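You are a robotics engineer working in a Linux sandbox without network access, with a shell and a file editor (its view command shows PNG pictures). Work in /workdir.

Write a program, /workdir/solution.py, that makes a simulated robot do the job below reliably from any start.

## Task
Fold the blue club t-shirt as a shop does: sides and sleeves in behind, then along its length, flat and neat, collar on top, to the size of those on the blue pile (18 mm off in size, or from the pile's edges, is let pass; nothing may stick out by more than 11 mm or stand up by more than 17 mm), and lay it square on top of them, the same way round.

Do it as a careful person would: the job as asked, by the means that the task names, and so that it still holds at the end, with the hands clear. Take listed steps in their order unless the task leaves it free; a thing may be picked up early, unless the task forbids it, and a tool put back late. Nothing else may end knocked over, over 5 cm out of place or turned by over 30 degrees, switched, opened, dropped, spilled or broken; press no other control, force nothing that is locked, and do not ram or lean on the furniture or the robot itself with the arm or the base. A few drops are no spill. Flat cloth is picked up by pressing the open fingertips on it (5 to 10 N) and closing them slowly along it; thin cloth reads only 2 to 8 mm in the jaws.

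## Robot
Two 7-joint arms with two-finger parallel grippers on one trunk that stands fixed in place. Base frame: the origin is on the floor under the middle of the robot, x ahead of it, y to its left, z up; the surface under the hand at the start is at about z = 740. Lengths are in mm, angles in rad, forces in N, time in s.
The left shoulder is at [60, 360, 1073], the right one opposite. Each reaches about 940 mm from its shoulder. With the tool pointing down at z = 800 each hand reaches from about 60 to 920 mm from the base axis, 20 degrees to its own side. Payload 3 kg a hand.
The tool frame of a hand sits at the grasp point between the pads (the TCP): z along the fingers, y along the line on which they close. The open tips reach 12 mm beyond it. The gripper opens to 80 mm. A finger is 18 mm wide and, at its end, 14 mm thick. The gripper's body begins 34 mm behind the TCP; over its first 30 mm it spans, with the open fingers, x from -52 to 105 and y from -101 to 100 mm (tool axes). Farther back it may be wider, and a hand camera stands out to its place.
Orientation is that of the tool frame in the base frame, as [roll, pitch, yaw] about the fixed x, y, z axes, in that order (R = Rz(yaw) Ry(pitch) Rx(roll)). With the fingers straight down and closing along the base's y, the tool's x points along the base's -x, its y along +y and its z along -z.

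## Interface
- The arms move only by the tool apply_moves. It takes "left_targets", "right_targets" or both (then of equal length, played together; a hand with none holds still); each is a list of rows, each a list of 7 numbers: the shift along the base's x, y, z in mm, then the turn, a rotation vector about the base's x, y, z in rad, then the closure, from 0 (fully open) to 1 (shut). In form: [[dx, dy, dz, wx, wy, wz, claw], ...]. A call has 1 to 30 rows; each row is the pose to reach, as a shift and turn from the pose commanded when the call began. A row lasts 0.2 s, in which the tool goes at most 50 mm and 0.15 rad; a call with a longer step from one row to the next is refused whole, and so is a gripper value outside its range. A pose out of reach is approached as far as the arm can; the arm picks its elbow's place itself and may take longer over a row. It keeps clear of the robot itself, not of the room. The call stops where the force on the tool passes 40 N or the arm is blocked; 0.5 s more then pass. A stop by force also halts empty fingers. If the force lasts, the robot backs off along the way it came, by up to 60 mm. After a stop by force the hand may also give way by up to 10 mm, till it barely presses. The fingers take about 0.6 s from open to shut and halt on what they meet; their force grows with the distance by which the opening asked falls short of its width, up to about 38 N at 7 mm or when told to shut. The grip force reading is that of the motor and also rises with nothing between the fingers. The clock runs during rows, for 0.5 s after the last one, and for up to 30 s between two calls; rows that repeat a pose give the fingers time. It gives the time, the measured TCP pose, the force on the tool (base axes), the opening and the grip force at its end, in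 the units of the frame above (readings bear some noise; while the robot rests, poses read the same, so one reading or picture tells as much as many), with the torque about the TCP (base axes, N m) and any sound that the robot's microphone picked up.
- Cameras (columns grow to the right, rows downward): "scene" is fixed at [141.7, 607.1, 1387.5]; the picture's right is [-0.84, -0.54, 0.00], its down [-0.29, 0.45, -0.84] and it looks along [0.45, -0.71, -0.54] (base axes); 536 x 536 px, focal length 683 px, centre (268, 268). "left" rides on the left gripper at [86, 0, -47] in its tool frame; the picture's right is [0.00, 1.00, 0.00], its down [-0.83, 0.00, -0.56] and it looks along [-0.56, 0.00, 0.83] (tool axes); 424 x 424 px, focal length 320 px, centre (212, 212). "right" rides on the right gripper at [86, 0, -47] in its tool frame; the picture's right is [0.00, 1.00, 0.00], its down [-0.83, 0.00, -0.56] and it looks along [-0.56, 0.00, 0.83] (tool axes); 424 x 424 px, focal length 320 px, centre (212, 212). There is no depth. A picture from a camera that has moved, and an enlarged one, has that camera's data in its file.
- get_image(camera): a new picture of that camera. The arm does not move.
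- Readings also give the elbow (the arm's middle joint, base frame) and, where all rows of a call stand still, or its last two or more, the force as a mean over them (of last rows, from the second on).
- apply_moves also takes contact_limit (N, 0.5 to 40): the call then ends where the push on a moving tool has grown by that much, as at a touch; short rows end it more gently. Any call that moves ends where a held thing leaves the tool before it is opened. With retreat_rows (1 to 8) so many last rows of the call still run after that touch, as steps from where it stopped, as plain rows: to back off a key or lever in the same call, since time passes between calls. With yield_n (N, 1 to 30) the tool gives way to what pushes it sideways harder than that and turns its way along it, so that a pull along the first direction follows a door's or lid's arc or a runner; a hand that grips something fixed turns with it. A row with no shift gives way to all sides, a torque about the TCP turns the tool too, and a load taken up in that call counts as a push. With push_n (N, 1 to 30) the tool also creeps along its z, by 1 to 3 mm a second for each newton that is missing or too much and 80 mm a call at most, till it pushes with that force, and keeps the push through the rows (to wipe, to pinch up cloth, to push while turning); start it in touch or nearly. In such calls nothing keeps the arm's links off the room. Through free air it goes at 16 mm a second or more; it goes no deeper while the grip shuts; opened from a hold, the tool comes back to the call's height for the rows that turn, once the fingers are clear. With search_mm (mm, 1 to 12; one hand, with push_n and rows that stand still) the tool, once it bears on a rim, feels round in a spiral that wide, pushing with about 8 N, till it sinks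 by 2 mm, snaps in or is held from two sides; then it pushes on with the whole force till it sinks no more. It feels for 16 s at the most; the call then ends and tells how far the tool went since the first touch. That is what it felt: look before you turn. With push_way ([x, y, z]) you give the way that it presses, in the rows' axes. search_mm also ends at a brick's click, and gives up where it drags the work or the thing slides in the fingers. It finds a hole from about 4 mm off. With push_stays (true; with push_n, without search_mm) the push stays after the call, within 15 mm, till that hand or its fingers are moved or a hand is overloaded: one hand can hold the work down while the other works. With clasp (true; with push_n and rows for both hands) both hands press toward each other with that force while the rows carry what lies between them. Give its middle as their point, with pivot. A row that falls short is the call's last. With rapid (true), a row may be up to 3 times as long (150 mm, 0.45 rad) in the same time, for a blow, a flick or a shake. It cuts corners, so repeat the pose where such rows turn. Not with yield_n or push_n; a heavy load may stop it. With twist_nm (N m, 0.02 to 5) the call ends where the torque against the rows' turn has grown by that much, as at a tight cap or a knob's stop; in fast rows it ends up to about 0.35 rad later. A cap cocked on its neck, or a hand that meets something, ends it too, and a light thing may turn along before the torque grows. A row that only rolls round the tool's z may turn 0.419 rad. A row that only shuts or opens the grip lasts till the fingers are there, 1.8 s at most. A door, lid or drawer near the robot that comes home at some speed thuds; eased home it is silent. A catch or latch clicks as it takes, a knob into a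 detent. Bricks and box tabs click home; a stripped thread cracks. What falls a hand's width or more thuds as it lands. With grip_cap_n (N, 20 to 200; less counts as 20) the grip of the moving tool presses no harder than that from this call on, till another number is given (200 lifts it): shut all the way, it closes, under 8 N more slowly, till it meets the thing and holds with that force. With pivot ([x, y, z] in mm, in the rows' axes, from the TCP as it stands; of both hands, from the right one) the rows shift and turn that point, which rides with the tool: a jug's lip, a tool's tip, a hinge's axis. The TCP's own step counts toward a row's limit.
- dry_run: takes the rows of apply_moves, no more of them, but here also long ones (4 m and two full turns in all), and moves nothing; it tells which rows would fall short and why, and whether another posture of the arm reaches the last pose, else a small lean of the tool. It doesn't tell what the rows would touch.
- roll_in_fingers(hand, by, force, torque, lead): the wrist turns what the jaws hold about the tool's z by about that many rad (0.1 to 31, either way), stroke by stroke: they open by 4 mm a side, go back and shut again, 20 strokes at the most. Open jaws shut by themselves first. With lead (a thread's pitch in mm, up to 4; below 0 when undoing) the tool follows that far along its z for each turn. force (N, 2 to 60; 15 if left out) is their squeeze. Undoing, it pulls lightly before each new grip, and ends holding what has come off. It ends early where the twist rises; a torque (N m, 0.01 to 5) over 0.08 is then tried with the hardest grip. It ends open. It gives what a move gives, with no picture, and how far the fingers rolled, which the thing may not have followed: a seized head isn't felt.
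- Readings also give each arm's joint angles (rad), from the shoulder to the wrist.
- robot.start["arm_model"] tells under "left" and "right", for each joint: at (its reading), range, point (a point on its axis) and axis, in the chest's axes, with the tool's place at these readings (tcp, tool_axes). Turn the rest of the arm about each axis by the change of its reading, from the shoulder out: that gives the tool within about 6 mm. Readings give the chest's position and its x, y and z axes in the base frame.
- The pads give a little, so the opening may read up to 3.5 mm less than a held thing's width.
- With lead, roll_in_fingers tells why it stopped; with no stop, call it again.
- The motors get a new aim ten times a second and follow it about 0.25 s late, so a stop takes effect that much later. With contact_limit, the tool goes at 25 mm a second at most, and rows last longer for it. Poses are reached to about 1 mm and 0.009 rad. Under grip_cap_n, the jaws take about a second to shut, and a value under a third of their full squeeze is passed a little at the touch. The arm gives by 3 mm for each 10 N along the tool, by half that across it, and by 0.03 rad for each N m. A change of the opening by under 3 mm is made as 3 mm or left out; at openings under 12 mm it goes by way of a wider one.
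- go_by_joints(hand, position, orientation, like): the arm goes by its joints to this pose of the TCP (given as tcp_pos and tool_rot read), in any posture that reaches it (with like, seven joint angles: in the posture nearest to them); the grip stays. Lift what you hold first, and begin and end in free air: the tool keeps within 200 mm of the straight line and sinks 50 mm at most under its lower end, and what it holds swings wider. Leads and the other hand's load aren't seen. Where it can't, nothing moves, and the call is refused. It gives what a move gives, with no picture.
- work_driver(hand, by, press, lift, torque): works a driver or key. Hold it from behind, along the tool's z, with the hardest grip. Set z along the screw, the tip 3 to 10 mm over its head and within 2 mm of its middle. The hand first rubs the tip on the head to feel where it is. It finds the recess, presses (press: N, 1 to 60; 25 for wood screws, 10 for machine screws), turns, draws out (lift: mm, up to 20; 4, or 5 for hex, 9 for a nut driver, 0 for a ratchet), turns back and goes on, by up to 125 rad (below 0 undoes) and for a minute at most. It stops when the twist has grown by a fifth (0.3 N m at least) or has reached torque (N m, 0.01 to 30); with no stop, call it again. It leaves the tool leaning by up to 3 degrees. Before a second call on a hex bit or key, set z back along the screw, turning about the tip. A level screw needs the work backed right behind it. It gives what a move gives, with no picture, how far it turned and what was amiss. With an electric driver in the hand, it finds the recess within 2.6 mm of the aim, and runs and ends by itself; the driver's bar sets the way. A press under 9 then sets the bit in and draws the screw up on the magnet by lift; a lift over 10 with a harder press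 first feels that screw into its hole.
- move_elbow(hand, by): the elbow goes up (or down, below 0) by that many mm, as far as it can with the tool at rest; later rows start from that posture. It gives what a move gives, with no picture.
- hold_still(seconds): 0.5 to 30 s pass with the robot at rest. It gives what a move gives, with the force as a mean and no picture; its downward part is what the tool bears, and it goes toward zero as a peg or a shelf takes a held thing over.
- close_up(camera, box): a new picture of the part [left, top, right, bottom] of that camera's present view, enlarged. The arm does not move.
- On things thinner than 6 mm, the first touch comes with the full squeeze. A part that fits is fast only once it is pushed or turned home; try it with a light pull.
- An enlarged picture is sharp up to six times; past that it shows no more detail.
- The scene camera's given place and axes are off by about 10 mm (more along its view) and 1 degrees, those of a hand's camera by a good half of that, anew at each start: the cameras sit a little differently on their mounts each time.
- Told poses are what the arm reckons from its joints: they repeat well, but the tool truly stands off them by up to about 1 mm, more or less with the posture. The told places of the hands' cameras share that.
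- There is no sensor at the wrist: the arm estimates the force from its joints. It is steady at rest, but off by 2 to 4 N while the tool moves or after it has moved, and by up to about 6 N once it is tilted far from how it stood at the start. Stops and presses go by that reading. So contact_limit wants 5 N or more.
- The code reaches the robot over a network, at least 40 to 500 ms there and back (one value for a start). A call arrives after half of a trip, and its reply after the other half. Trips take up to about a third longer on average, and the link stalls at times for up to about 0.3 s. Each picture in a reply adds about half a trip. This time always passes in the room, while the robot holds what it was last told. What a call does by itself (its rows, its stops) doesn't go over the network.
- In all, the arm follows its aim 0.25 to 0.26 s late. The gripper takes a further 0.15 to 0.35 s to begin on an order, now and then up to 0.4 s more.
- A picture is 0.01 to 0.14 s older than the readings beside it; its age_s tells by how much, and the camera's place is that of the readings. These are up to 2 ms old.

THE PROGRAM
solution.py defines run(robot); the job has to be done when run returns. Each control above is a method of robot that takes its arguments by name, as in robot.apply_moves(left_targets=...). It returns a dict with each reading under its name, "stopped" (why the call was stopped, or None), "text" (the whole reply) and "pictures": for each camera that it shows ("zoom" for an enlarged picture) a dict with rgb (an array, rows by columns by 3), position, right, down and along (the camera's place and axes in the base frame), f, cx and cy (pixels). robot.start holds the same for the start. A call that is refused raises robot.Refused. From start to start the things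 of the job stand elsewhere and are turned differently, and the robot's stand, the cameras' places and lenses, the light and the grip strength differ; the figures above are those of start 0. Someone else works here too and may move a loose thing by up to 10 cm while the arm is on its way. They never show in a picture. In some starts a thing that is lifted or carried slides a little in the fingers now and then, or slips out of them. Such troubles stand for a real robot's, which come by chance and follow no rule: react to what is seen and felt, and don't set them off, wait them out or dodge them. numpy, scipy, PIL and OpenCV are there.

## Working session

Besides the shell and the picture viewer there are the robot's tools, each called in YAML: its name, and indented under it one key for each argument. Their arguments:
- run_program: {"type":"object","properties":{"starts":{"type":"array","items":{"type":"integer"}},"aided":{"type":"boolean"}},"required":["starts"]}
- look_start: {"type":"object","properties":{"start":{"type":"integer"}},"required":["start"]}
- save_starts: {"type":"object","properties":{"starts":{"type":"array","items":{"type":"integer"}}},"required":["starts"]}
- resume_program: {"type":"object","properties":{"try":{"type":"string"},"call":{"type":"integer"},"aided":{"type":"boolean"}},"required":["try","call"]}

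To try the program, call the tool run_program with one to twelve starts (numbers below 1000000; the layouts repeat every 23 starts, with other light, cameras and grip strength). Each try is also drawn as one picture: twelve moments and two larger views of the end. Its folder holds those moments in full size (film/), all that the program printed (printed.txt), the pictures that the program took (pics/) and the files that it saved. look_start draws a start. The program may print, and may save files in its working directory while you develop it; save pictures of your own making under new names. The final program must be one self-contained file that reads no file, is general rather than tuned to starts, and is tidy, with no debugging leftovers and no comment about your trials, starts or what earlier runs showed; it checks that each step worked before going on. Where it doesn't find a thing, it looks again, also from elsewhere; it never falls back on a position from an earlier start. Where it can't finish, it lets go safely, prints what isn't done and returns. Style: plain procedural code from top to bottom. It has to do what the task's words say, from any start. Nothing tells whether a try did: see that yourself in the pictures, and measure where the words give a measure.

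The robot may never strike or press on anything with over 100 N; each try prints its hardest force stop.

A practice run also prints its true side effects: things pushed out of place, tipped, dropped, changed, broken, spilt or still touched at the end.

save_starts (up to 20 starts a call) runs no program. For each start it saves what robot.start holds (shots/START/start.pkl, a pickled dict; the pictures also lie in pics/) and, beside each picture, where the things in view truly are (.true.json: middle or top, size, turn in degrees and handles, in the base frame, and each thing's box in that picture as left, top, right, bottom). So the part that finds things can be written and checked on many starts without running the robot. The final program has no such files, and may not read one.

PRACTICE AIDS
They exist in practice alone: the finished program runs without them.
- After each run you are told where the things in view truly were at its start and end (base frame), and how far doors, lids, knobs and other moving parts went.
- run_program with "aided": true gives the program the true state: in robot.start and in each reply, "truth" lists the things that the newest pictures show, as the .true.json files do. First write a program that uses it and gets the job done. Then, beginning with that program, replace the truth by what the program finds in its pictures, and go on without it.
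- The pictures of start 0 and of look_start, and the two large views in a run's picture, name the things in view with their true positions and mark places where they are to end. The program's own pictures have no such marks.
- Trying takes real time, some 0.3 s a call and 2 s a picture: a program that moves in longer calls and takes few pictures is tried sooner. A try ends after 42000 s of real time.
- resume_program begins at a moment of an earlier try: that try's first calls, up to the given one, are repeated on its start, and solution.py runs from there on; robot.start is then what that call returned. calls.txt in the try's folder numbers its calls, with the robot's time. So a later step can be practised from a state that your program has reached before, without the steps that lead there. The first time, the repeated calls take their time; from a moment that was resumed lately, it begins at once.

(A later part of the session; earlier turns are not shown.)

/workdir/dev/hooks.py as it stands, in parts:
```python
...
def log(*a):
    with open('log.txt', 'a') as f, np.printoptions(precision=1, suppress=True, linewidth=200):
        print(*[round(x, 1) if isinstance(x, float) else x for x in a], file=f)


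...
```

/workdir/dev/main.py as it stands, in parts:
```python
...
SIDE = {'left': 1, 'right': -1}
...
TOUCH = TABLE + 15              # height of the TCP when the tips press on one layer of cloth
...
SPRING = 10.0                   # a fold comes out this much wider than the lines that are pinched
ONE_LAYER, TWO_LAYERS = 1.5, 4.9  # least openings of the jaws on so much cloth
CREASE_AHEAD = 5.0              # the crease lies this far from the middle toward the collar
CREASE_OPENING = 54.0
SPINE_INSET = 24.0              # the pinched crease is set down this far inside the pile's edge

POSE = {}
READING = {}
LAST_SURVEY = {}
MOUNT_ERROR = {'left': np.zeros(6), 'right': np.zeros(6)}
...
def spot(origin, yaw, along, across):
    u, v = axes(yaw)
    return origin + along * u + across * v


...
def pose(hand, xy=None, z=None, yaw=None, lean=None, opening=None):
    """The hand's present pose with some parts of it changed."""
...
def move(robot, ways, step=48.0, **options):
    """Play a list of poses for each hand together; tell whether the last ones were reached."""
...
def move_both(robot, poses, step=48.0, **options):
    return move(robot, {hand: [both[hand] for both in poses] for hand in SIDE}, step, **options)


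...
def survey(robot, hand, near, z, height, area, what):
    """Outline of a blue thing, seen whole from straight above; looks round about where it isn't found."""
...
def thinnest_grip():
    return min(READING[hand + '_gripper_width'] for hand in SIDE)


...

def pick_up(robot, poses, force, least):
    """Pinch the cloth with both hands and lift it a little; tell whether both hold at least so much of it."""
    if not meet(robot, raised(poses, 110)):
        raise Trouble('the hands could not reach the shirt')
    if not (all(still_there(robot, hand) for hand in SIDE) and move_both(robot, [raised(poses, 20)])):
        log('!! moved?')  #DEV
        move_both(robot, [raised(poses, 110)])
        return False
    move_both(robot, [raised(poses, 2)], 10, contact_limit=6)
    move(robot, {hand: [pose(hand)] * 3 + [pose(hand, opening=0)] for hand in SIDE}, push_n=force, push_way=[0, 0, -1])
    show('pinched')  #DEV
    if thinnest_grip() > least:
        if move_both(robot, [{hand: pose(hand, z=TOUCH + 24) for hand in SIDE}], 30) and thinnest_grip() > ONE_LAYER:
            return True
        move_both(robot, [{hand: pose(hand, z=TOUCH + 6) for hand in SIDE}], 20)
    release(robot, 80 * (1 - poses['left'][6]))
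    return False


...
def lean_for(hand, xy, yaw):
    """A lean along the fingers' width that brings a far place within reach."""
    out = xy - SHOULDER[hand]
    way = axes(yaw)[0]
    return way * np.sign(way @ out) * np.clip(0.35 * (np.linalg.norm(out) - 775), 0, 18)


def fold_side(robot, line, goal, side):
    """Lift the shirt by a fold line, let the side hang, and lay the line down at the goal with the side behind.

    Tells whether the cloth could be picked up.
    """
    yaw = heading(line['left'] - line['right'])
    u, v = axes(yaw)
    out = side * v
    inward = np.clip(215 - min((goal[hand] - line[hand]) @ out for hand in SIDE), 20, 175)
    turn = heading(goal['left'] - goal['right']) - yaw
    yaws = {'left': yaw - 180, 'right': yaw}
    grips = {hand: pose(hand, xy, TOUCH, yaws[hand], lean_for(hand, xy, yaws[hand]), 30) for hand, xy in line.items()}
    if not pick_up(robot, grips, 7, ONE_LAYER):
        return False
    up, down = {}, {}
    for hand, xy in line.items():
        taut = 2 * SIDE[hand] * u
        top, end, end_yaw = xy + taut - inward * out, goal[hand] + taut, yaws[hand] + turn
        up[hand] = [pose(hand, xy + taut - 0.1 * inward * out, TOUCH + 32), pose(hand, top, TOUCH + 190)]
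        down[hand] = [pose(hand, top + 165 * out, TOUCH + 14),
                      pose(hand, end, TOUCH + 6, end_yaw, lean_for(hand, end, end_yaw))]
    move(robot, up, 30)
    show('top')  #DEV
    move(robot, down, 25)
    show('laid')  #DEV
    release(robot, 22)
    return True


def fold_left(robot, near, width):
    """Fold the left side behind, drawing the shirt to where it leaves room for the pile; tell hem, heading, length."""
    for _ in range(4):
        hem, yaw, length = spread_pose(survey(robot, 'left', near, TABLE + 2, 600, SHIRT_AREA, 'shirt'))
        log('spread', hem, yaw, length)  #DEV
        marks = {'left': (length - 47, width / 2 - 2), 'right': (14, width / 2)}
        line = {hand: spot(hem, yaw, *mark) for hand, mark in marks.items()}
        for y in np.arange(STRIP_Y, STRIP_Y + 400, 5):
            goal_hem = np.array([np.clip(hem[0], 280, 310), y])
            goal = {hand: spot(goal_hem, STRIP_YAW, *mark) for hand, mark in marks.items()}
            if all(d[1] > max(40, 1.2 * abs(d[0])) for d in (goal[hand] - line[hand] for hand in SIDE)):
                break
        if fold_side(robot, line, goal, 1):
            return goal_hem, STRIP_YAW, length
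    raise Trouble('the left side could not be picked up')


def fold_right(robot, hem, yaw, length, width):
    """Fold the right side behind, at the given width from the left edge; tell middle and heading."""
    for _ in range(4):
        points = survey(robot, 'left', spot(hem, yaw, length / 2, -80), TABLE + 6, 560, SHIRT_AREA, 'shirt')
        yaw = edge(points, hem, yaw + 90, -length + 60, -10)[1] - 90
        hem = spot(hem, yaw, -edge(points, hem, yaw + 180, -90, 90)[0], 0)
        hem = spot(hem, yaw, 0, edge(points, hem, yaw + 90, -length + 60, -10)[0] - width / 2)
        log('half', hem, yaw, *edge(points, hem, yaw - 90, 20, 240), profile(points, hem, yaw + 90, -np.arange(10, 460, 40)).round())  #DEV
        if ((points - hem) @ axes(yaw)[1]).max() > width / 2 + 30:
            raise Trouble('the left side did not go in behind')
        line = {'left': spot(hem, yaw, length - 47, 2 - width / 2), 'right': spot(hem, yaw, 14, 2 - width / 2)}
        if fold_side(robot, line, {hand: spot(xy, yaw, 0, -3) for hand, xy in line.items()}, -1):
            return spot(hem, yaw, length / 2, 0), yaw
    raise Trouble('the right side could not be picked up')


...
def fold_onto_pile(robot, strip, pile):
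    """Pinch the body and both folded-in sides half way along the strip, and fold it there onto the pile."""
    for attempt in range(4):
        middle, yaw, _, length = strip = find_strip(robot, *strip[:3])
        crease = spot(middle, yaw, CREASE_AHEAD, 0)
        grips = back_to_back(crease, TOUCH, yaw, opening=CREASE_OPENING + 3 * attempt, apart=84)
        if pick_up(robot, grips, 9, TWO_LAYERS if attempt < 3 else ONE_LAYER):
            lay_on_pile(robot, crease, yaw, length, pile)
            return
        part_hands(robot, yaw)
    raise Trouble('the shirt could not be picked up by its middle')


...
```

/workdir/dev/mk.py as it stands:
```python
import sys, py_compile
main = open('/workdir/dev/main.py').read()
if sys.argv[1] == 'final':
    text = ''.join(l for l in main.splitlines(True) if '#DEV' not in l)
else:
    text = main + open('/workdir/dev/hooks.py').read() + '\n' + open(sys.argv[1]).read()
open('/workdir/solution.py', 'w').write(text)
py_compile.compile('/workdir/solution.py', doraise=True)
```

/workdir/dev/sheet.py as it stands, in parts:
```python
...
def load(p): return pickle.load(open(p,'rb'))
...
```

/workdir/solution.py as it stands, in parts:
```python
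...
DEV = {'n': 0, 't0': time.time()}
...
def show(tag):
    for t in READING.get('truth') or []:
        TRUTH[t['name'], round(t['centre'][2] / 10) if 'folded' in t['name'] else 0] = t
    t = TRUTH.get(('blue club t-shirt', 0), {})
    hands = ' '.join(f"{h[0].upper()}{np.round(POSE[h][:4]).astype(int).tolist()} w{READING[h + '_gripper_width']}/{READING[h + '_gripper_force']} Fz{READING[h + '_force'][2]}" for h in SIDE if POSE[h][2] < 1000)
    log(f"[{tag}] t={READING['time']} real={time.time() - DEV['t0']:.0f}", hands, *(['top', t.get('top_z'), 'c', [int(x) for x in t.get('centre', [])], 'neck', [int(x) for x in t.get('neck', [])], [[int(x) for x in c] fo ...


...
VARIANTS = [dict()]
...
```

```bash
cd /workdir/runs; for s in 333 400 404 409; do grep -B1 -A1 'passed its limit' 023_start$s/log.txt | cut -c1-110; done; python - <<'E'
import pickle,numpy as np,itertools
R=[r for r in pickle.load(open('/tmp/R.pkl','rb')) if r['tag']=='first']
for op,st,F in itertools.product((30,38),(0,1),(7,9.5)):
    t=np.array([r['t'] for r in R if r['op']==op and r['st']==st and r['F']==F]); print(op,st,F,np.sort(t).round(1))
E
```

```text
P first 8 116 14 38 9.5 1 3.3 41.5 5.0 754.7 10.5 3.9 5.0 2.0
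   !! stopped in row 4 (right hand): the force on the tool passed its limit at 40 N (the readings are from aft
P first 10 -59 14 38 9.5 0 10.2 1.0 10.2 755.2 4.1 1.4 5.0 0.6
--
P first 20 113 14 30 7 1 4.8 8.5 5.1 754.8 7.6 8.1 5.1 3.6
   !! stopped in row 4 (right hand): the force on the tool passed its limit at 40 N (the readings are from aft
P first 22 -53 22 30 9.5 0 17.1 0.1 17.1 754.9 1.6 1.5 4.3 -2.6
P retry 18 -105 28 38 9.5 0 3.2 18.4 3.9 754.7 10.5 6.2 3.9 -4.0
   !! stopped in row 4 (right hand): the force on the tool passed its limit at 40 N (the readings are from aft
P first 20 6 22 38 9.5 0 18.4 0.1 18.4 755.0 4.1 1.5 4.4 -0.3
P first 8 128 14 30 7 1 5.3 4.8 5.5 755.0 7.0 7.5 5.2 6.1
   !! stopped in row 10 (right hand): the force on the tool passed its limit at 40 N (the readings are from af
P first 10 -67 22 38 9.5 1 4.2 5.3 4.4 755.0 2.7 6.1 4.4 -1.1
P first 12 54 22 30 9.5 0 2.8 3.9 3.0 754.8 11.9 6.4 3.0 2.8
   !! stopped in row 1 (right hand): the force on the tool passed its limit at 40 N (the readings are from aft
P retry 14 54 28 38 9.5 0 3.6 24.8 4.6 755.0 5.1 3.0 4.6 1.2
--
P first 22 -59 14 38 9.5 0 3.9 25.2 4.9 755.2 10.4 3.4 4.9 -5.2
   !! stopped in row 8 (right hand): the force on the tool passed its limit at 40 N (the readings are from aft
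P first 24 46 14 30 9.5 1 4.5 3.4 4.6 755.5 1.3 4.6 4.6 1.7
--
P retry 34 -61 28 38 9.5 0 3.4 25.1 4.4 755.2 4.4 4.0 4.4 -2.7
   !! stopped in row 4 (right hand): the force on the tool passed its limit at 40 N (the readings are from aft
P first 36 46 14 30 9.5 0 3.9 6.3 4.2 756.2 -0.2 5.3 4.1 1.7
P retry 32 64 28 38 9.5 0 4.0 20.8 4.8 754.2 25.2 2.7 4.8 -0.8
   !! stopped in row 4 (right hand): the force on the tool passed its limit at 40 N (the readings are from aft
P first 34 -132 22 38 9.5 1 31.3 0.0 31.3 755.4 0.8 1.7 0.6 8.0
--
P first 44 65 22 38 7 1 3.6 21.1 4.4 754.4 9.9 3.9 4.0 1.3
   !! stopped in row 5 (right hand): the force on the tool passed its limit at 40 N (the readings are from aft
P first 46 -106 14 30 9.5 1 21.2 0.0 21.2 755.7 0.4 2.1 3.5 2.1
30 0 7 [2.8 2.8 2.8 2.9 2.9 3.  3.1 3.5 3.6 3.8 3.9 4.  4.  4.  4.1 4.1 4.3 4.5
 4.6 4.8 4.9 5.2 5.3]
30 0 9.5 [ 2.9  2.9  3.   3.   3.   3.   3.   3.1  3.1  3.3  3.5  3.7  3.8  4.
  4.1  4.2  4.2  4.3  4.3  4.5  5.   5.2  5.5 17.1]
30 1 7 [3.5 3.6 3.7 3.7 3.7 3.7 3.9 3.9 3.9 4.  4.2 4.3 4.4 4.4 4.5 5.1 5.1 5.2
 5.5 5.6 5.7]
30 1 9.5 [ 3.2  3.2  3.3  3.4  3.5  3.5  3.5  3.6  3.8  3.8  3.9  4.   4.   4.4
  4.6  4.6  4.8  4.8  5.3  5.5  5.5  5.7  6.1 21.2]
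38 0 7 [3.7 3.7 4.2 4.3 4.4 4.6 4.7 4.8 4.8 4.8 4.8 4.8 4.9 4.9 5.  5.  5.  5.
 5.  5.  5.  5.  5.1 5.2]
38 0 9.5 [ 3.3  3.7  3.8  3.9  3.9  4.   4.1  4.2  4.2  4.2  4.3  4.3  4.4  4.4
  4.4  4.6  4.9  4.9  5.   5.   5.   5.3 10.2 18.4]
38 1 7 [3.3 4.3 4.4 4.4 4.4 4.4 4.5 4.5 4.6 4.7 4.8 4.8 4.8 5.  5.  5.  5.1 5.2
 5.2 5.4 5.4 5.6 5.8 5.9]
38 1 9.5 [ 4.4  4.4  4.5  4.5  4.6  4.7  4.7  4.8  4.8  4.8  4.9  5.   5.   5.
  5.   5.   5.1  5.2  5.2  5.2  5.3  5.5  7.  31.3]
```

```bash
cd /workdir/dev; python - <<'E'
import re,glob
for n in ('018','021','022'):
  for d in sorted(glob.glob(f'/workdir/runs/{n}_start*')):
    L=open(d+'/log.txt').read().split('\n')
    P=[l for l in L if l.startswith('[pinched]')][2:]+[l for l in L if l.startswith('[laid]')][2:]
    print(d[-3:],[[round(float(a)+0.04*float(b),1) for a,b in re.findall(r'w([\d.]+)/([\d.]+)',l)] for l in P], re.findall(r'Fz(-?[\d.]+)',P[0]))
E
```

```text
300 [[7.2, 7.1], [6.6, 6.5]] ['6.7', '9.2']
301 [[7.6, 7.2], [7.0, 6.9]] ['9.4', '9.0']
302 [[6.1, 8.2], [5.7, 8.1]] ['7.2', '9.2']
303 [[5.7, 7.8], [6.1, 7.6], [5.8, 7.1]] ['9.0', '13.0']
304 [[4.1, 6.8], [7.0, 4.3], [9.4, 5.3], [8.5, 4.9]] ['8.1', '9.0']
305 [[8.7, 8.1], [7.8, 7.6]] ['9.3', '9.0']
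306 [[7.2, 8.8], [7.0, 7.9]] ['8.7', '9.8']
307 [[7.9, 7.9], [7.5, 7.2], [7.1, 7.0]] ['12.1', '12.9']
308 [[7.4, 7.5], [7.2, 7.0]] ['11.2', '7.7']
309 [[8.8, 8.4], []] ['9.6', '9.9']
310 [[7.1, 7.3], [6.7, 7.0]] ['9.9', '9.7']
311 [[8.3, 7.8], [7.5, 7.0]] ['12.4', '13.8']
312 [[8.5, 7.7], [8.0, 7.4]] ['9.2', '8.7']
313 [[6.4, 7.3], [6.3, 7.0]] ['7.6', '10.2']
314 [[7.0, 8.9], [6.6, 7.5]] ['8.0', '7.0']
315 [[7.7, 8.2], [7.7, 7.5]] ['8.1', '9.8']
316 [[7.4, 8.0], [7.2, 7.6]] ['8.8', '8.6']
317 [[8.5, 7.5], [7.7, 7.1]] ['7.9', '8.3']
318 [[7.6, 7.7], [7.0, 7.3]] ['8.9', '9.1']
319 [[7.4, 7.4], [7.0, 7.1]] ['10.6', '10.4']
320 [[8.1, 8.3], [7.8, 7.6]] ['9.1', '9.0']
321 [[8.8, 7.9], [8.3, 7.3]] ['9.5', '8.8']
322 [[7.0, 8.0], [6.9, 7.7]] ['8.9', '9.9']
333 [[6.2, 7.6], [7.2, 6.8], [6.8, 6.8]] ['8.7', '7.7']
400 [[7.9, 5.8], [6.0, 4.8]] ['11.4', '9.8']
401 [[7.6, 8.9], [7.2, 7.8]] ['9.0', '9.2']
402 [[7.7, 7.9], [7.7, 7.3]] ['8.0', '9.8']
403 [[8.8, 6.9], [8.0, 6.7]] ['7.8', '10.3']
404 [[7.5, 7.4], [7.0, 7.1]] ['8.0', '8.0']
405 [[8.1, 8.4], [7.5, 7.6]] ['9.1', '9.2']
406 [[7.6, 8.2], [7.1, 7.5]] ['8.0', '9.0']
407 [[7.8, 7.6], [7.5, 7.1]] ['10.0', '8.6']
408 [[8.2, 7.4], [6.9, 7.1]] ['9.0', '8.9']
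409 [[8.3, 7.8], [7.4, 7.0]] ['9.4', '8.9']
410 [[8.3, 8.3], [7.6, 8.0]] ['10.6', '9.8']
411 [[4.7, 5.0], [8.7, 5.5], [9.3, 5.7], [9.1, 6.2], [8.7, 5.8]] ['8.4', '8.1']
```

```bash
cd /workdir/dev; python - <<'E'
s=open('main.py').read()
def rep(a,b):
    global s
    assert s.count(a)==1,(a,s.count(a)); s=s.replace(a,b)
rep("""ONE_LAYER, TWO_LAYERS = 1.5, 4.9  # least openings of the jaws on so much cloth
CREASE_AHEAD = 5.0              # the crease lies this far from the middle toward the collar
CREASE_OPENING = 54.0
""","""CREASE_AHEAD = 5.0              # the crease lies this far from the middle toward the collar
""")
rep("""
POSE = {}
""","""
# Pinching: the opening to begin with, and the least thickness that the jaws must then hold
SIDE_OPENING, CREASE_OPENING = 38.0, 54.0
ONE_PLY, FRONT_AND_BACK, BODY_AND_SIDE = 2.5, 3.7, 6.0
PAD_GIVE = 0.04                 # mm for each N of grip
ATTEMPTS = 4

POSE = {}
""")
rep("""    return min(READING[hand + '_gripper_width'] for hand in SIDE)
""","""    return min(READING[hand + '_gripper_width'] + PAD_GIVE * READING[hand + '_gripper_force'] for hand in SIDE)
""")
rep('''def pick_up(robot, poses, force, least):
    """Pinch the cloth with both hands and lift it a little; tell whether both hold at least so much of it."""
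''','''def pick_up(robot, poses, force, least, attempt):
    """Pinch the cloth with both hands and lift it a little; tell whether both hold at least so much of it.

    The last attempt makes do with any hold.
    """
    least = least if attempt + 1 < ATTEMPTS else ONE_PLY
''')
rep("""    move(robot, {hand: [pose(hand)] * 3 + [pose(hand, opening=0)] for hand in SIDE}, push_n=force, push_way=[0, 0, -1])
    show('pinched')  #DEV
    if thinnest_grip() > least:
        if move_both(robot, [{hand: pose(hand, z=TOUCH + 24) for hand in SIDE}], 30) and thinnest_grip() > ONE_LAYER:
            return True
""","""    pinch = {hand: [pose(hand)] * 3 + [pose(hand, opening=0)] for hand in SIDE}
    shut = move(robot, pinch, push_n=force, push_way=[0, 0, -1])
    show('pinched')  #DEV
    if shut and thinnest_grip() > least:
        if move_both(robot, [{hand: pose(hand, z=TOUCH + 24) for hand in SIDE}], 30) and thinnest_grip() > 0.85 * least:
            return True
        show('thin')  #DEV
""")
rep("def fold_side(robot, line, goal, side):","def fold_side(robot, line, goal, side, attempt):")
rep("""    grips = {hand: pose(hand, xy, TOUCH, yaws[hand], lean_for(hand, xy, yaws[hand]), 30) for hand, xy in line.items()}
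    if not pick_up(robot, grips, 7, ONE_LAYER):
""","""    grips = {hand: pose(hand, xy, TOUCH, yaws[hand], lean_for(hand, xy, yaws[hand]), SIDE_OPENING + 6 * attempt)
             for hand, xy in line.items()}
    if VARIANTS[0].get('LEFT30') is not None and LEFT30: grips['left'][6] += 8 / 80  #DEV
    if not pick_up(robot, grips, 7, FRONT_AND_BACK, attempt):
""")
rep("""    for _ in range(4):
        hem, yaw, length = spread_pose""","""    for attempt in range(ATTEMPTS):
        hem, yaw, length = spread_pose""")
rep("fold_side(robot, line, goal, 1):","fold_side(robot, line, goal, 1, attempt):")
rep("""    for _ in range(4):
        points = survey(robot, 'left', spot(hem""","""    for attempt in range(ATTEMPTS):
        points = survey(robot, 'left', spot(hem""")
rep("for hand, xy in line.items()}, -1):","for hand, xy in line.items()}, -1, attempt):")
rep("    for attempt in range(4):\n","    for attempt in range(ATTEMPTS):\n")
rep("pick_up(robot, grips, 9, TWO_LAYERS if attempt < 3 else ONE_LAYER)","pick_up(robot, grips, 9, BODY_AND_SIDE, attempt)")
open('main.py','w').write(s)
open('c9.py','w').write("VARIANTS = [dict(LEFT30=False), dict(LEFT30=True)]\n")
E
python mk.py c9.py; python fake.py 3 | grep -E 'pinched|placed|Not|!!'; python - <<'E'
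import pickle,glob
# which variant would each start get is unknown before the run; just check the file builds
import py_compile; py_compile.compile('/workdir/solution.py',doraise=True); print('ok')
E
```

```text
[pinched] t=48.4 real=3 L[744, 148, 757, -176] w4.0/25.0 Fz0.0 R[305, 119, 757, 4] w4.0/25.0 Fz0.0
[pinched] t=77.5 real=3 L[756, 100, 757, -173] w4.0/25.0 Fz0.0 R[319, 49, 757, 7] w4.0/25.0 Fz0.0
[pinched] t=201.3 real=5 L[542, 208, 757, -83] w7.0/25.0 Fz0.0 R[552, 125, 757, 97] w7.0/25.0 Fz0.0
[placed] t=232.9 real=5 
   placed [ 537.4 -172.3] 9.3 200.3 233.1 L [ 95.  96.  97.  98.  99. 100. 102. 103. 104.] R [ 97.  99.  98.  98.  99. 101. 101. 103. 104.]
ok
```

```bash
cd /workdir/dev; sed -i 's/^CREASE_AHEAD = 5.0 /CREASE_AHEAD = 4.5 /' main.py; python mk.py c9.py
```

```text
(no output)
```

run_program:
  starts: [412,413,414,415,416,417,418,419,420,421,422,423]
  aided: true

```text
start 412: the program ran to its end; ended at 330 s after 151 calls; force stops 0; side effects: none; picture: runs/024_start412/film.png
truly, at the start (base frame, mm): blue club t-shirt middle [572.0, -89.0, 742.0], its own corners (two of the hem, then the upper outer ends) [[313.0, 94.0, 742.0], [312.0, -271.0, 743.0], [699.0, -363.0, 743.0], [699.0, 185.0, 743.0]], the middle of its top edge [796.0, -89.0, 742.0], 100% lying open; folded blue t-shirt middle [703.0, -525.0, 771.0], turned -85.0 degrees; folded blue t-shirt middle [715.0, -517.0, 750.0], turned -88.0 degrees
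truly, at the end (base frame, mm): blue club t-shirt middle [701.0, -528.0, 792.0], its own corners (two of the hem, then the upper outer ends) [[824.0, -453.0, 800.0], [843.0, -571.0, 787.0], [736.0, -477.0, 798.0], [746.0, -498.0, 786.0]], the middle of its top edge [817.0, -551.0, 790.0], 29% lying open; red motor box middle [358.0, -712.0, 764.0], turned -90.0 degrees; address label middle [580.0, -750.0, 815.0], turned -90.0 degrees; green wheel box middle [458.0, -755.0, 760.0], turned -90.0 degrees; blue servo box middle [360.0, -794.0, 757.0], turned -90.0 degrees; label feeder middle [606.0, -750.0, 777.0], turned -90.0 degrees; folded blue t-shirt middle [706.0, -521.0, 771.0], turned -86.0 degrees; folded blue t-shirt middle [718.0, -523.0, 750.0], turned -86.0 degrees
truly, parts that move: brown carton left top flap turns from 90 (shut) to 0 (open) degrees: 0 at the start, 0 to 0 on the way, 0 at the end; brown carton front top flap turns from 90 (shut) to 0 (open) degrees: 0 at the start, 0 to 0 on the way, 0 at the end; brown carton left wall turns from 90 (shut) to 0 (open) degrees: 2 at the start, 2 to 2 on the way, 2 at the end; brown carton left bottom flap turns from 90 (shut) to 0 (open) degrees: 0 at the start, 0 to 0 on the way, 0 at the end

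start 413: the program ran to its end; ended at 313 s after 141 calls; force stops 0; side effects: none; picture: runs/024_start413/film.png
truly, at the start (base frame, mm): blue club t-shirt middle [579.0, -81.0, 742.0], its own corners (two of the hem, then the upper outer ends) [[336.0, 124.0, 742.0], [304.0, -239.0, 743.0], [681.0, -365.0, 743.0], [730.0, 182.0, 743.0]], the middle of its top edge [802.0, -100.0, 742.0], 100% lying open; folded blue t-shirt middle [617.0, -561.0, 771.0], turned -83.0 degrees; folded blue t-shirt middle [629.0, -551.0, 750.0], turned -86.0 degrees
truly, at the end (base frame, mm): blue club t-shirt middle [611.0, -564.0, 794.0], its own corners (two of the hem, then the upper outer ends) [[720.0, -496.0, 789.0], [747.0, -585.0, 792.0], [649.0, -522.0, 797.0], [664.0, -570.0, 786.0]], the middle of its top edge [733.0, -560.0, 794.0], 27% lying open; folded blue t-shirt middle [621.0, -567.0, 771.0], turned -84.0 degrees; red motor box middle [358.0, -762.0, 764.0], turned -90.0 degrees; folded blue t-shirt middle [631.0, -564.0, 750.0], turned -84.0 degrees; address label middle [580.0, -800.0, 815.0], turned -90.0 degrees; green wheel box middle [458.0, -805.0, 760.0], turned -90.0 degrees; label feeder middle [606.0, -800.0, 777.0], turned -90.0 degrees; blue servo box middle [360.0, -844.0, 757.0], turned -90.0 degrees
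truly, parts that move: brown carton left top flap turns from 90 (shut) to 0 (open) degrees: 0 at the start, 0 to 0 on the way, 0 at the end; brown carton left wall turns from 90 (shut) to 0 (open) degrees: 2 at the start, 2 to 2 on the way, 2 at the end; brown carton front top flap turns from 90 (shut) to 0 (open) degrees: 0 at the start, 0 to 0 on the way, 0 at the end; brown carton left bottom flap turns from 90 (shut) to 0 (open) degrees: 0 at the start, 0 to 0 on the way, 0 at the end

start 414: the program ran to its end; ended at 256 s after 133 calls; force stops 0; side effects: none; picture: runs/024_start414/film.png
truly, at the start (base frame, mm): blue club t-shirt middle [577.0, 90.0, 742.0], its own corners (two of the hem, then the upper outer ends) [[311.0, 263.0, 742.0], [324.0, -102.0, 743.0], [713.0, -180.0, 743.0], [694.0, 368.0, 743.0]], the middle of its top edge [801.0, 97.0, 742.0], 100% lying open; folded blue t-shirt middle [580.0, -407.0, 771.0], turned -84.0 degrees; folded blue t-shirt middle [592.0, -398.0, 750.0], turned -87.0 degrees
truly, at the end (base frame, mm): blue club t-shirt middle [572.0, -417.0, 794.0], its own corners (two of the hem, then the upper outer ends) [[698.0, -370.0, 788.0], [685.0, -443.0, 793.0], [609.0, -364.0, 800.0], [618.0, -445.0, 794.0]], the middle of its top edge [691.0, -409.0, 791.0], 28% lying open; address label middle [530.0, -650.0, 815.0], turned -90.0 degrees; green wheel box middle [408.0, -655.0, 760.0], turned -90.0 degrees; red motor box middle [308.0, -612.0, 764.0], turned -90.0 degrees; label feeder middle [556.0, -650.0, 777.0], turned -90.0 degrees; blue servo box middle [310.0, -694.0, 757.0], turned -90.0 degrees; folded blue t-shirt middle [582.0, -410.0, 771.0], turned -84.0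 degrees; folded blue t-shirt middle [593.0, -409.0, 750.0], turned -85.0 degrees; brown carton left wall middle [415.0, -830.0, 748.0], turned to 2.0 degrees (shut 90.0, open 0.0); brown carton left top flap middle [500.0, -830.0, 748.0], turned to 0.0 degrees (shut 90.0, open 0.0); brown carton left bottom flap middle [330.0, -830.0, 748.0], turned to 0.0 degrees (shut 90.0, open 0.0); brown carton middle [415.0, -865.0, 742.0], turned -90.0 degrees; brown carton front top flap middle [504.0, -865.0, 742.0], turned to 0.0 degrees (shut 90.0, open 0.0)
truly, parts that move: brown carton left wall turns from 90 (shut) to 0 (open) degrees: 2 at the start, 2 to 2 on the way, 2 at the end; brown carton left top flap turns from 90 (shut) to 0 (open) degrees: 0 at the start, 0 to 0 on the way, 0 at the end; brown carton front top flap turns from 90 (shut) to 0 (open) degrees: 0 at the start, 0 to 0 on the way, 0 at the end; brown carton left bottom flap turns from 90 (shut) to 0 (open) degrees: 0 at the start, 0 to 0 on the way, 0 at the end

start 415: the program ran to its end; ended at 270 s after 138 calls; force stops 0; side effects: none; picture: runs/024_start415/film.png
truly, at the start (base frame, mm): blue club t-shirt middle [507.0, -2.0, 742.0], its own corners (two of the hem, then the upper outer ends) [[256.0, 193.0, 742.0], [239.0, -172.0, 743.0], [620.0, -283.0, 743.0], [647.0, 266.0, 743.0]], the middle of its top edge [731.0, -13.0, 742.0], 100% lying open; folded blue t-shirt middle [717.0, -396.0, 771.0], turned -65.0 degrees; folded blue t-shirt middle [725.0, -388.0, 750.0], turned -68.0 degrees
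truly, at the end (base frame, mm): blue club t-shirt middle [711.0, -404.0, 794.0], its own corners (two of the hem, then the upper outer ends) [[813.0, -332.0, 791.0], [822.0, -378.0, 797.0], [733.0, -338.0, 797.0], [737.0, -351.0, 791.0]], the middle of its top edge [820.0, -354.0, 797.0], 27% lying open; address label middle [530.0, -650.0, 815.0], turned -90.0 degrees; green wheel box middle [408.0, -655.0, 760.0], turned -90.0 degrees; red motor box middle [308.0, -612.0, 764.0], turned -90.0 degrees; label feeder middle [556.0, -650.0, 777.0], turned -90.0 degrees; blue servo box middle [310.0, -694.0, 757.0], turned -90.0 degrees; brown carton left wall middle [415.0, -830.0, 748.0], turned to 2.0 degrees (shut 90.0, open 0.0); brown carton left top flap middle [500.0, -830.0, 748.0], turned to 0.0 degrees (shut 90.0, open 0.0); brown carton left bottom flap middle [330.0, -830.0, 748.0], turned to 0.0 degrees (shut 90.0, open 0.0); brown carton middle [415.0, -865.0, 742.0], turned -90.0 degrees; brown carton front top flap middle [504.0, -865.0, 742.0], turned to 0.0 degrees (shut 90.0, open 0.0)
truly, parts that move: brown carton left bottom flap turns from 90 (shut) to 0 (open) degrees: 0 at the start, 0 to 0 on the way, 0 at the end; brown carton left top flap turns from 90 (shut) to 0 (open) degrees: 0 at the start, 0 to 0 on the way, 0 at the end; brown carton left wall turns from 90 (shut) to 0 (open) degrees: 2 at the start, 2 to 2 on the way, 2 at the end; brown carton front top flap turns from 90 (shut) to 0 (open) degrees: 0 at the start, 0 to 0 on the way, 0 at the end

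start 416: the program ran to its end; ended at 308 s after 153 calls; force stops 0; side effects: none; picture: runs/024_start416/film.png
truly, at the start (base frame, mm): blue club t-shirt middle [510.0, 39.0, 742.0], its own corners (two of the hem, then the upper outer ends) [[241.0, 208.0, 742.0], [260.0, -157.0, 743.0], [651.0, -229.0, 743.0], [623.0, 319.0, 743.0]], the middle of its top edge [734.0, 50.0, 742.0], 100% lying open; folded blue t-shirt middle [714.0, -428.0, 771.0], turned -90.0 degrees; folded blue t-shirt middle [723.0, -425.0, 750.0], turned -93.0 degrees
truly, at the end (base frame, mm): blue club t-shirt middle [707.0, -437.0, 794.0], its own corners (two of the hem, then the upper outer ends) [[821.0, -400.0, 789.0], [817.0, -476.0, 787.0], [766.0, -407.0, 798.0], [754.0, -399.0, 794.0]], the middle of its top edge [832.0, -441.0, 784.0], 29% lying open; address label middle [530.0, -700.0, 815.0], turned -90.0 degrees; red motor box middle [308.0, -662.0, 764.0], turned -90.0 degrees; green wheel box middle [408.0, -705.0, 760.0], turned -90.0 degrees; label feeder middle [556.0, -700.0, 777.0], turned -90.0 degrees; blue servo box middle [310.0, -744.0, 757.0], turned -90.0 degrees; folded blue t-shirt middle [720.0, -433.0, 771.0], turned -88.0 degrees; brown carton left wall middle [415.0, -880.0, 748.0], turned to 2.0 degrees (shut 90.0, open 0.0)
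truly, parts that move: brown carton left top flap turns from 90 (shut) to 0 (open) degrees: 0 at the start, 0 to 0 on the way, 0 at the end; brown carton front top flap turns from 90 (shut) to 0 (open) degrees: 0 at the start, 0 to 0 on the way, 0 at the end; brown carton left wall turns from 90 (shut) to 0 (open) degrees: 2 at the start, 2 to 2 on the way, 2 at the end

start 417: the program ran to its end; ended at 276 s after 142 calls; force stops 0; side effects: none; picture: runs/024_start417/film.png
truly, at the start (base frame, mm): blue club t-shirt middle [531.0, -51.0, 742.0], its own corners (two of the hem, then the upper outer ends) [[247.0, 91.0, 742.0], [301.0, -270.0, 743.0], [697.0, -304.0, 743.0], [616.0, 239.0, 743.0]], the middle of its top edge [753.0, -19.0, 742.0], 100% lying open; folded blue t-shirt middle [556.0, -565.0, 771.0], turned -75.0 degrees; folded blue t-shirt middle [566.0, -552.0, 750.0], turned -78.0 degrees
truly, at the end (base frame, mm): blue club t-shirt middle [551.0, -575.0, 794.0], its own corners (two of the hem, then the upper outer ends) [[663.0, -513.0, 789.0], [672.0, -564.0, 792.0], [581.0, -506.0, 799.0], [585.0, -531.0, 790.0]], the middle of its top edge [670.0, -550.0, 796.0], 27% lying open; folded blue t-shirt middle [559.0, -567.0, 771.0], turned -75.0 degrees; folded blue t-shirt middle [570.0, -564.0, 750.0], turned -75.0 degrees; address label middle [530.0, -800.0, 815.0], turned -90.0 degrees; red motor box middle [308.0, -762.0, 764.0], turned -90.0 degrees; green wheel box middle [408.0, -805.0, 760.0], turned -90.0 degrees; label feeder middle [556.0, -800.0, 777.0], turned -90.0 degrees; blue servo box middle [310.0, -844.0, 757.0], turned -90.0 degrees
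truly, parts that move: brown carton left top flap turns from 90 (shut) to 0 (open) degrees: 0 at the start, 0 to 0 on the way, 0 at the end; brown carton left wall turns from 90 (shut) to 0 (open) degrees: 2 at the start, 2 to 2 on the way, 2 at the end; brown carton front top flap turns from 90 (shut) to 0 (open) degrees: 0 at the start, 0 to 0 on the way, 0 at the end; brown carton left bottom flap turns from 90 (shut) to 0 (open) degrees: 0 at the start, 0 to 0 on the way, 0 at the end; brown carton front bottom flap turns from 90 (shut) to 0 (open) degrees: 0 at the start, 0 to 0 on the way, 0 at the end

start 418: the program ran to its end; ended at 321 s after 159 calls; force stops 0; side effects: none; picture: runs/024_start418/film.png
truly, at the start (base frame, mm): blue club t-shirt middle [557.0, 49.0, 742.0], its own corners (two of the hem, then the upper outer ends) [[329.0, 269.0, 742.0], [272.0, -91.0, 743.0], [639.0, -242.0, 743.0], [725.0, 300.0, 743.0]], the middle of its top edge [778.0, 14.0, 742.0], 100% lying open; folded blue t-shirt middle [525.0, -415.0, 771.0], turned -85.0 degrees; folded blue t-shirt middle [537.0, -408.0, 750.0], turned -88.0 degrees
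truly, at the end (base frame, mm): blue club t-shirt middle [518.0, -422.0, 794.0], its own corners (two of the hem, then the upper outer ends) [[632.0, -375.0, 786.0], [654.0, -447.0, 788.0], [546.0, -362.0, 795.0], [565.0, -427.0, 796.0]], the middle of its top edge [637.0, -415.0, 789.0], 27% lying open; address label middle [530.0, -650.0, 815.0], turned -90.0 degrees; green wheel box middle [408.0, -655.0, 760.0], turned -90.0 degrees; red motor box middle [308.0, -612.0, 764.0], turned -90.0 degrees; label feeder middle [556.0, -650.0, 777.0], turned -90.0 degrees; folded blue t-shirt middle [528.0, -420.0, 771.0], turned -85.0 degrees; blue servo box middle [310.0, -694.0, 757.0], turned -90.0 degrees; folded blue t-shirt middle [539.0, -420.0, 750.0], turned -85.0 degrees; brown carton left wall middle [415.0, -830.0, 748.0], turned to 2.0 degrees (shut 90.0, open 0.0); brown carton left top flap middle [500.0, -830.0, 748.0], turned to 0.0 degrees (shut 90.0, open 0.0); brown carton left bottom flap middle [330.0, -830.0, 748.0], turned to 0.0 degrees (shut 90.0, open 0.0); brown carton middle [415.0, -865.0, 742.0], turned -90.0 degrees; brown carton front top flap middle [504.0, -865.0, 742.0], turned to 0.0 degrees (shut 90.0, open 0.0)
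truly, parts that move: brown carton left wall turns from 90 (shut) to 0 (open) degrees: 2 at the start, 2 to 2 on the way, 2 at the end; brown carton left top flap turns from 90 (shut) to 0 (open) degrees: 0 at the start, 0 to 0 on the way, 0 at the end; brown carton left bottom flap turns from 90 (shut) to 0 (open) degrees: 0 at the start, 0 to 0 on the way, 0 at the end; brown carton front top flap turns from 90 (shut) to 0 (open) degrees: 0 at the start, 0 to 0 on the way, 0 at the end; brown carton front bottom flap turns from 90 (shut) to 0 (open) degrees: 0 at the start, 0 to 0 on the way, 0 at the end

start 419: the program ran to its end; ended at 249 s after 135 calls; force stops 0; side effects: none; picture: runs/024_start419/film.png
truly, at the start (base frame, mm): blue club t-shirt middle [584.0, 133.0, 742.0], its own corners (two of the hem, then the upper outer ends) [[277.0, 211.0, 742.0], [407.0, -130.0, 743.0], [801.0, -78.0, 743.0], [605.0, 435.0, 743.0]], the middle of its top edge [794.0, 213.0, 742.0], 100% lying open; folded blue t-shirt middle [655.0, -333.0, 771.0], turned -93.0 degrees; folded blue t-shirt middle [664.0, -333.0, 750.0], turned -96.0 degrees
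truly, at the end (base frame, mm): blue club t-shirt middle [655.0, -342.0, 794.0], its own corners (two of the hem, then the upper outer ends) [[793.0, -280.0, 789.0], [784.0, -380.0, 791.0], [709.0, -306.0, 802.0], [702.0, -320.0, 787.0]], the middle of its top edge [769.0, -347.0, 797.0], 28% lying open; address label middle [530.0, -600.0, 815.0], turned -90.0 degrees; green wheel box middle [408.0, -605.0, 760.0], turned -90.0 degrees; red motor box middle [308.0, -562.0, 764.0], turned -90.0 degrees; label feeder middle [556.0, -600.0, 777.0], turned -90.0 degrees; blue servo box middle [310.0, -644.0, 757.0], turned -90.0 degrees; brown carton left wall middle [415.0, -780.0, 748.0], turned to 2.0 degrees (shut 90.0, open 0.0); brown carton left top flap middle [500.0, -780.0, 748.0], turned to 0.0 degrees (shut 90.0, open 0.0); brown carton left bottom flap middle [330.0, -780.0, 748.0], turned to 0.0 degrees (shut 90.0, open 0.0); brown carton middle [415.0, -815.0, 742.0], turned -90.0 degrees; brown carton front top flap middle [504.0, -815.0, 742.0], turned to 0.0 degrees (shut 90.0, open 0.0); brown carton front bottom flap middle [326.0, -815.0, 742.0], turned to 0.0 degrees (shut 90.0, open 0.0); folded blue t-shirt middle [659.0, -340.0, 771.0], turned -91.0 degrees
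truly, parts that move: brown carton left top flap turns from 90 (shut) to 0 (open) degrees: 0 at the start, 0 to 0 on the way, 0 at the end; brown carton front top flap turns from 90 (shut) to 0 (open) degrees: 0 at the start, 0 to 0 on the way, 0 at the end; brown carton left wall turns from 90 (shut) to 0 (open) degrees: 2 at the start, 2 to 2 on the way, 2 at the end; brown carton left bottom flap turns from 90 (shut) to 0 (open) degrees: 0 at the start, 0 to 0 on the way, 0 at the end; brown carton front bottom flap turns from 90 (shut) to 0 (open) degrees: 0 at the start, 0 to 0 on the way, 0 at the end

start 420: the program ran to its end; ended at 302 s after 140 calls; force stops 0; side effects: none; picture: runs/024_start420/film.png
truly, at the start (base frame, mm): blue club t-shirt middle [513.0, -98.0, 742.0], its own corners (two of the hem, then the upper outer ends) [[258.0, 91.0, 742.0], [249.0, -274.0, 743.0], [633.0, -376.0, 743.0], [647.0, 173.0, 743.0]], the middle of its top edge [737.0, -104.0, 742.0], 100% lying open; folded blue t-shirt middle [545.0, -524.0, 771.0], turned -82.0 degrees; folded blue t-shirt middle [557.0, -513.0, 750.0], turned -84.0 degrees
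truly, at the end (base frame, mm): blue club t-shirt middle [542.0, -526.0, 793.0], its own corners (two of the hem, then the upper outer ends) [[661.0, -463.0, 798.0], [675.0, -538.0, 792.0], [574.0, -467.0, 798.0], [578.0, -500.0, 788.0]], the middle of its top edge [658.0, -512.0, 796.0], 28% lying open; folded blue t-shirt middle [550.0, -525.0, 771.0], turned -80.0 degrees; address label middle [530.0, -750.0, 815.0], turned -90.0 degrees; folded blue t-shirt middle [562.0, -522.0, 750.0], turned -81.0 degrees; red motor box middle [308.0, -712.0, 764.0], turned -90.0 degrees; green wheel box middle [408.0, -755.0, 760.0], turned -90.0 degrees; label feeder middle [556.0, -750.0, 777.0], turned -90.0 degrees; blue servo box middle [310.0, -794.0, 757.0], turned -90.0 degrees
truly, parts that move: brown carton left top flap turns from 90 (shut) to 0 (open) degrees: 0 at the start, 0 to 0 on the way, 0 at the end; brown carton left wall turns from 90 (shut) to 0 (open) degrees: 2 at the start, 2 to 2 on the way, 2 at the end; brown carton front top flap turns from 90 (shut) to 0 (open) degrees: 0 at the start, 0 to 0 on the way, 0 at the end; brown carton left bottom flap turns from 90 (shut) to 0 (open) degrees: 0 at the start, 0 to 0 on the way, 0 at the end; brown carton front bottom flap turns from 90 (shut) to 0 (open) degrees: 0 at the start, 0 to 0 on the way, 0 at the end

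start 421: the program ran to its end; ended at 275 s after 133 calls; force stops 0; side effects: none; picture: runs/024_start421/film.png
truly, at the start (base frame, mm): blue club t-shirt middle [547.0, 45.0, 742.0], its own corners (two of the hem, then the upper outer ends) [[332.0, 279.0, 742.0], [254.0, -78.0, 743.0], [612.0, -250.0, 743.0], [729.0, 286.0, 743.0]], the middle of its top edge [766.0, -2.0, 742.0], 100% lying open; folded blue t-shirt middle [603.0, -425.0, 771.0], turned -98.0 degrees; folded blue t-shirt middle [613.0, -429.0, 750.0], turned -100.0 degrees
truly, at the end (base frame, mm): blue club t-shirt middle [599.0, -434.0, 794.0], its own corners (two of the hem, then the upper outer ends) [[742.0, -398.0, 787.0], [719.0, -490.0, 792.0], [650.0, -408.0, 804.0], [646.0, -430.0, 790.0]], the middle of its top edge [708.0, -458.0, 790.0], 27% lying open; address label middle [530.0, -700.0, 815.0], turned -90.0 degrees; red motor box middle [308.0, -662.0, 764.0], turned -90.0 degrees; green wheel box middle [408.0, -705.0, 760.0], turned -90.0 degrees; label feeder middle [556.0, -700.0, 777.0], turned -90.0 degrees; folded blue t-shirt middle [603.0, -429.0, 771.0], turned -97.0 degrees; blue servo box middle [310.0, -744.0, 757.0], turned -90.0 degrees; folded blue t-shirt middle [610.0, -442.0, 750.0], turned -98.0 degrees; brown carton left wall middle [415.0, -880.0, 748.0], turned to 2.0 degrees (shut 90.0, open 0.0)
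truly, parts that move: brown carton left wall turns from 90 (shut) to 0 (open) degrees: 2 at the start, 2 to 2 on the way, 2 at the end; brown carton left top flap turns from 90 (shut) to 0 (open) degrees: 0 at the start, 0 to 0 on the way, 0 at the end; brown carton front top flap turns from 90 (shut) to 0 (open) degrees: 0 at the start, 0 to 0 on the way, 0 at the end; brown carton left bottom flap turns from 90 (shut) to 0 (open) degrees: 0 at the start, 0 to 0 on the way, 0 at the end

start 422: the program ran to its end; ended at 290 s after 134 calls; force stops 0; side effects: none; picture: runs/024_start422/film.png
truly, at the start (base frame, mm): blue club t-shirt middle [531.0, 40.0, 742.0], its own corners (two of the hem, then the upper outer ends) [[263.0, 210.0, 742.0], [280.0, -154.0, 743.0], [671.0, -228.0, 743.0], [645.0, 321.0, 743.0]], the middle of its top edge [755.0, 51.0, 742.0], 100% lying open; folded blue t-shirt middle [595.0, -447.0, 771.0], turned -81.0 degrees; folded blue t-shirt middle [606.0, -435.0, 750.0], turned -83.0 degrees
truly, at the end (base frame, mm): blue club t-shirt middle [590.0, -459.0, 793.0], its own corners (two of the hem, then the upper outer ends) [[709.0, -405.0, 790.0], [715.0, -476.0, 791.0], [630.0, -400.0, 796.0], [634.0, -428.0, 791.0]], the middle of its top edge [709.0, -447.0, 794.0], 27% lying open; address label middle [530.0, -700.0, 815.0], turned -90.0 degrees; red motor box middle [308.0, -662.0, 764.0], turned -90.0 degrees; green wheel box middle [408.0, -705.0, 760.0], turned -90.0 degrees; label feeder middle [556.0, -700.0, 777.0], turned -90.0 degrees; folded blue t-shirt middle [597.0, -452.0, 771.0], turned -81.0 degrees; blue servo box middle [310.0, -744.0, 757.0], turned -90.0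 degrees; folded blue t-shirt middle [608.0, -449.0, 750.0], turned -81.0 degrees; brown carton left wall middle [415.0, -880.0, 748.0], turned to 2.0 degrees (shut 90.0, open 0.0)
truly, parts that move: brown carton left top flap turns from 90 (shut) to 0 (open) degrees: 0 at the start, 0 to 0 on the way, 0 at the end; brown carton front top flap turns from 90 (shut) to 0 (open) degrees: 0 at the start, 0 to 0 on the way, 0 at the end; brown carton left wall turns from 90 (shut) to 0 (open) degrees: 2 at the start, 2 to 2 on the way, 2 at the end

start 423: the program ran to its end; ended at 278 s after 141 calls; force stops 0; side effects: none; picture: runs/024_start423/film.png
truly, at the start (base frame, mm): blue club t-shirt middle [538.0, -84.0, 742.0], its own corners (two of the hem, then the upper outer ends) [[297.0, 122.0, 742.0], [262.0, -241.0, 743.0], [639.0, -369.0, 743.0], [690.0, 178.0, 743.0]], the middle of its top edge [761.0, -105.0, 742.0], 100% lying open; folded blue t-shirt middle [677.0, -556.0, 771.0], turned -73.0 degrees; folded blue t-shirt middle [687.0, -543.0, 750.0], turned -76.0 degrees
truly, at the end (base frame, mm): blue club t-shirt middle [673.0, -563.0, 794.0], its own corners (two of the hem, then the upper outer ends) [[770.0, -484.0, 788.0], [815.0, -572.0, 791.0], [688.0, -496.0, 795.0], [708.0, -527.0, 786.0]], the middle of its top edge [792.0, -535.0, 789.0], 27% lying open; address label middle [530.0, -800.0, 815.0], turned -90.0 degrees; red motor box middle [308.0, -762.0, 764.0], turned -90.0 degrees; green wheel box middle [408.0, -805.0, 760.0], turned -90.0 degrees; folded blue t-shirt middle [682.0, -560.0, 771.0], turned -74.0 degrees; label feeder middle [556.0, -800.0, 777.0], turned -90.0 degrees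; folded blue t-shirt middle [692.0, -556.0, 750.0], turned -74.0 degrees; blue servo box middle [310.0, -844.0, 757.0], turned -90.0 degrees
truly, parts that move: brown carton front top flap turns from 90 (shut) to 0 (open) degrees: 0 at the start, 0 to 0 on the way, 0 at the end; brown carton left wall turns from 90 (shut) to 0 (open) degrees: 2 at the start, 2 to 2 on the way, 2 at the end; brown carton left top flap turns from 90 (shut) to 0 (open) degrees: 0 at the start, 0 to 0 on the way, 0 at the end
```

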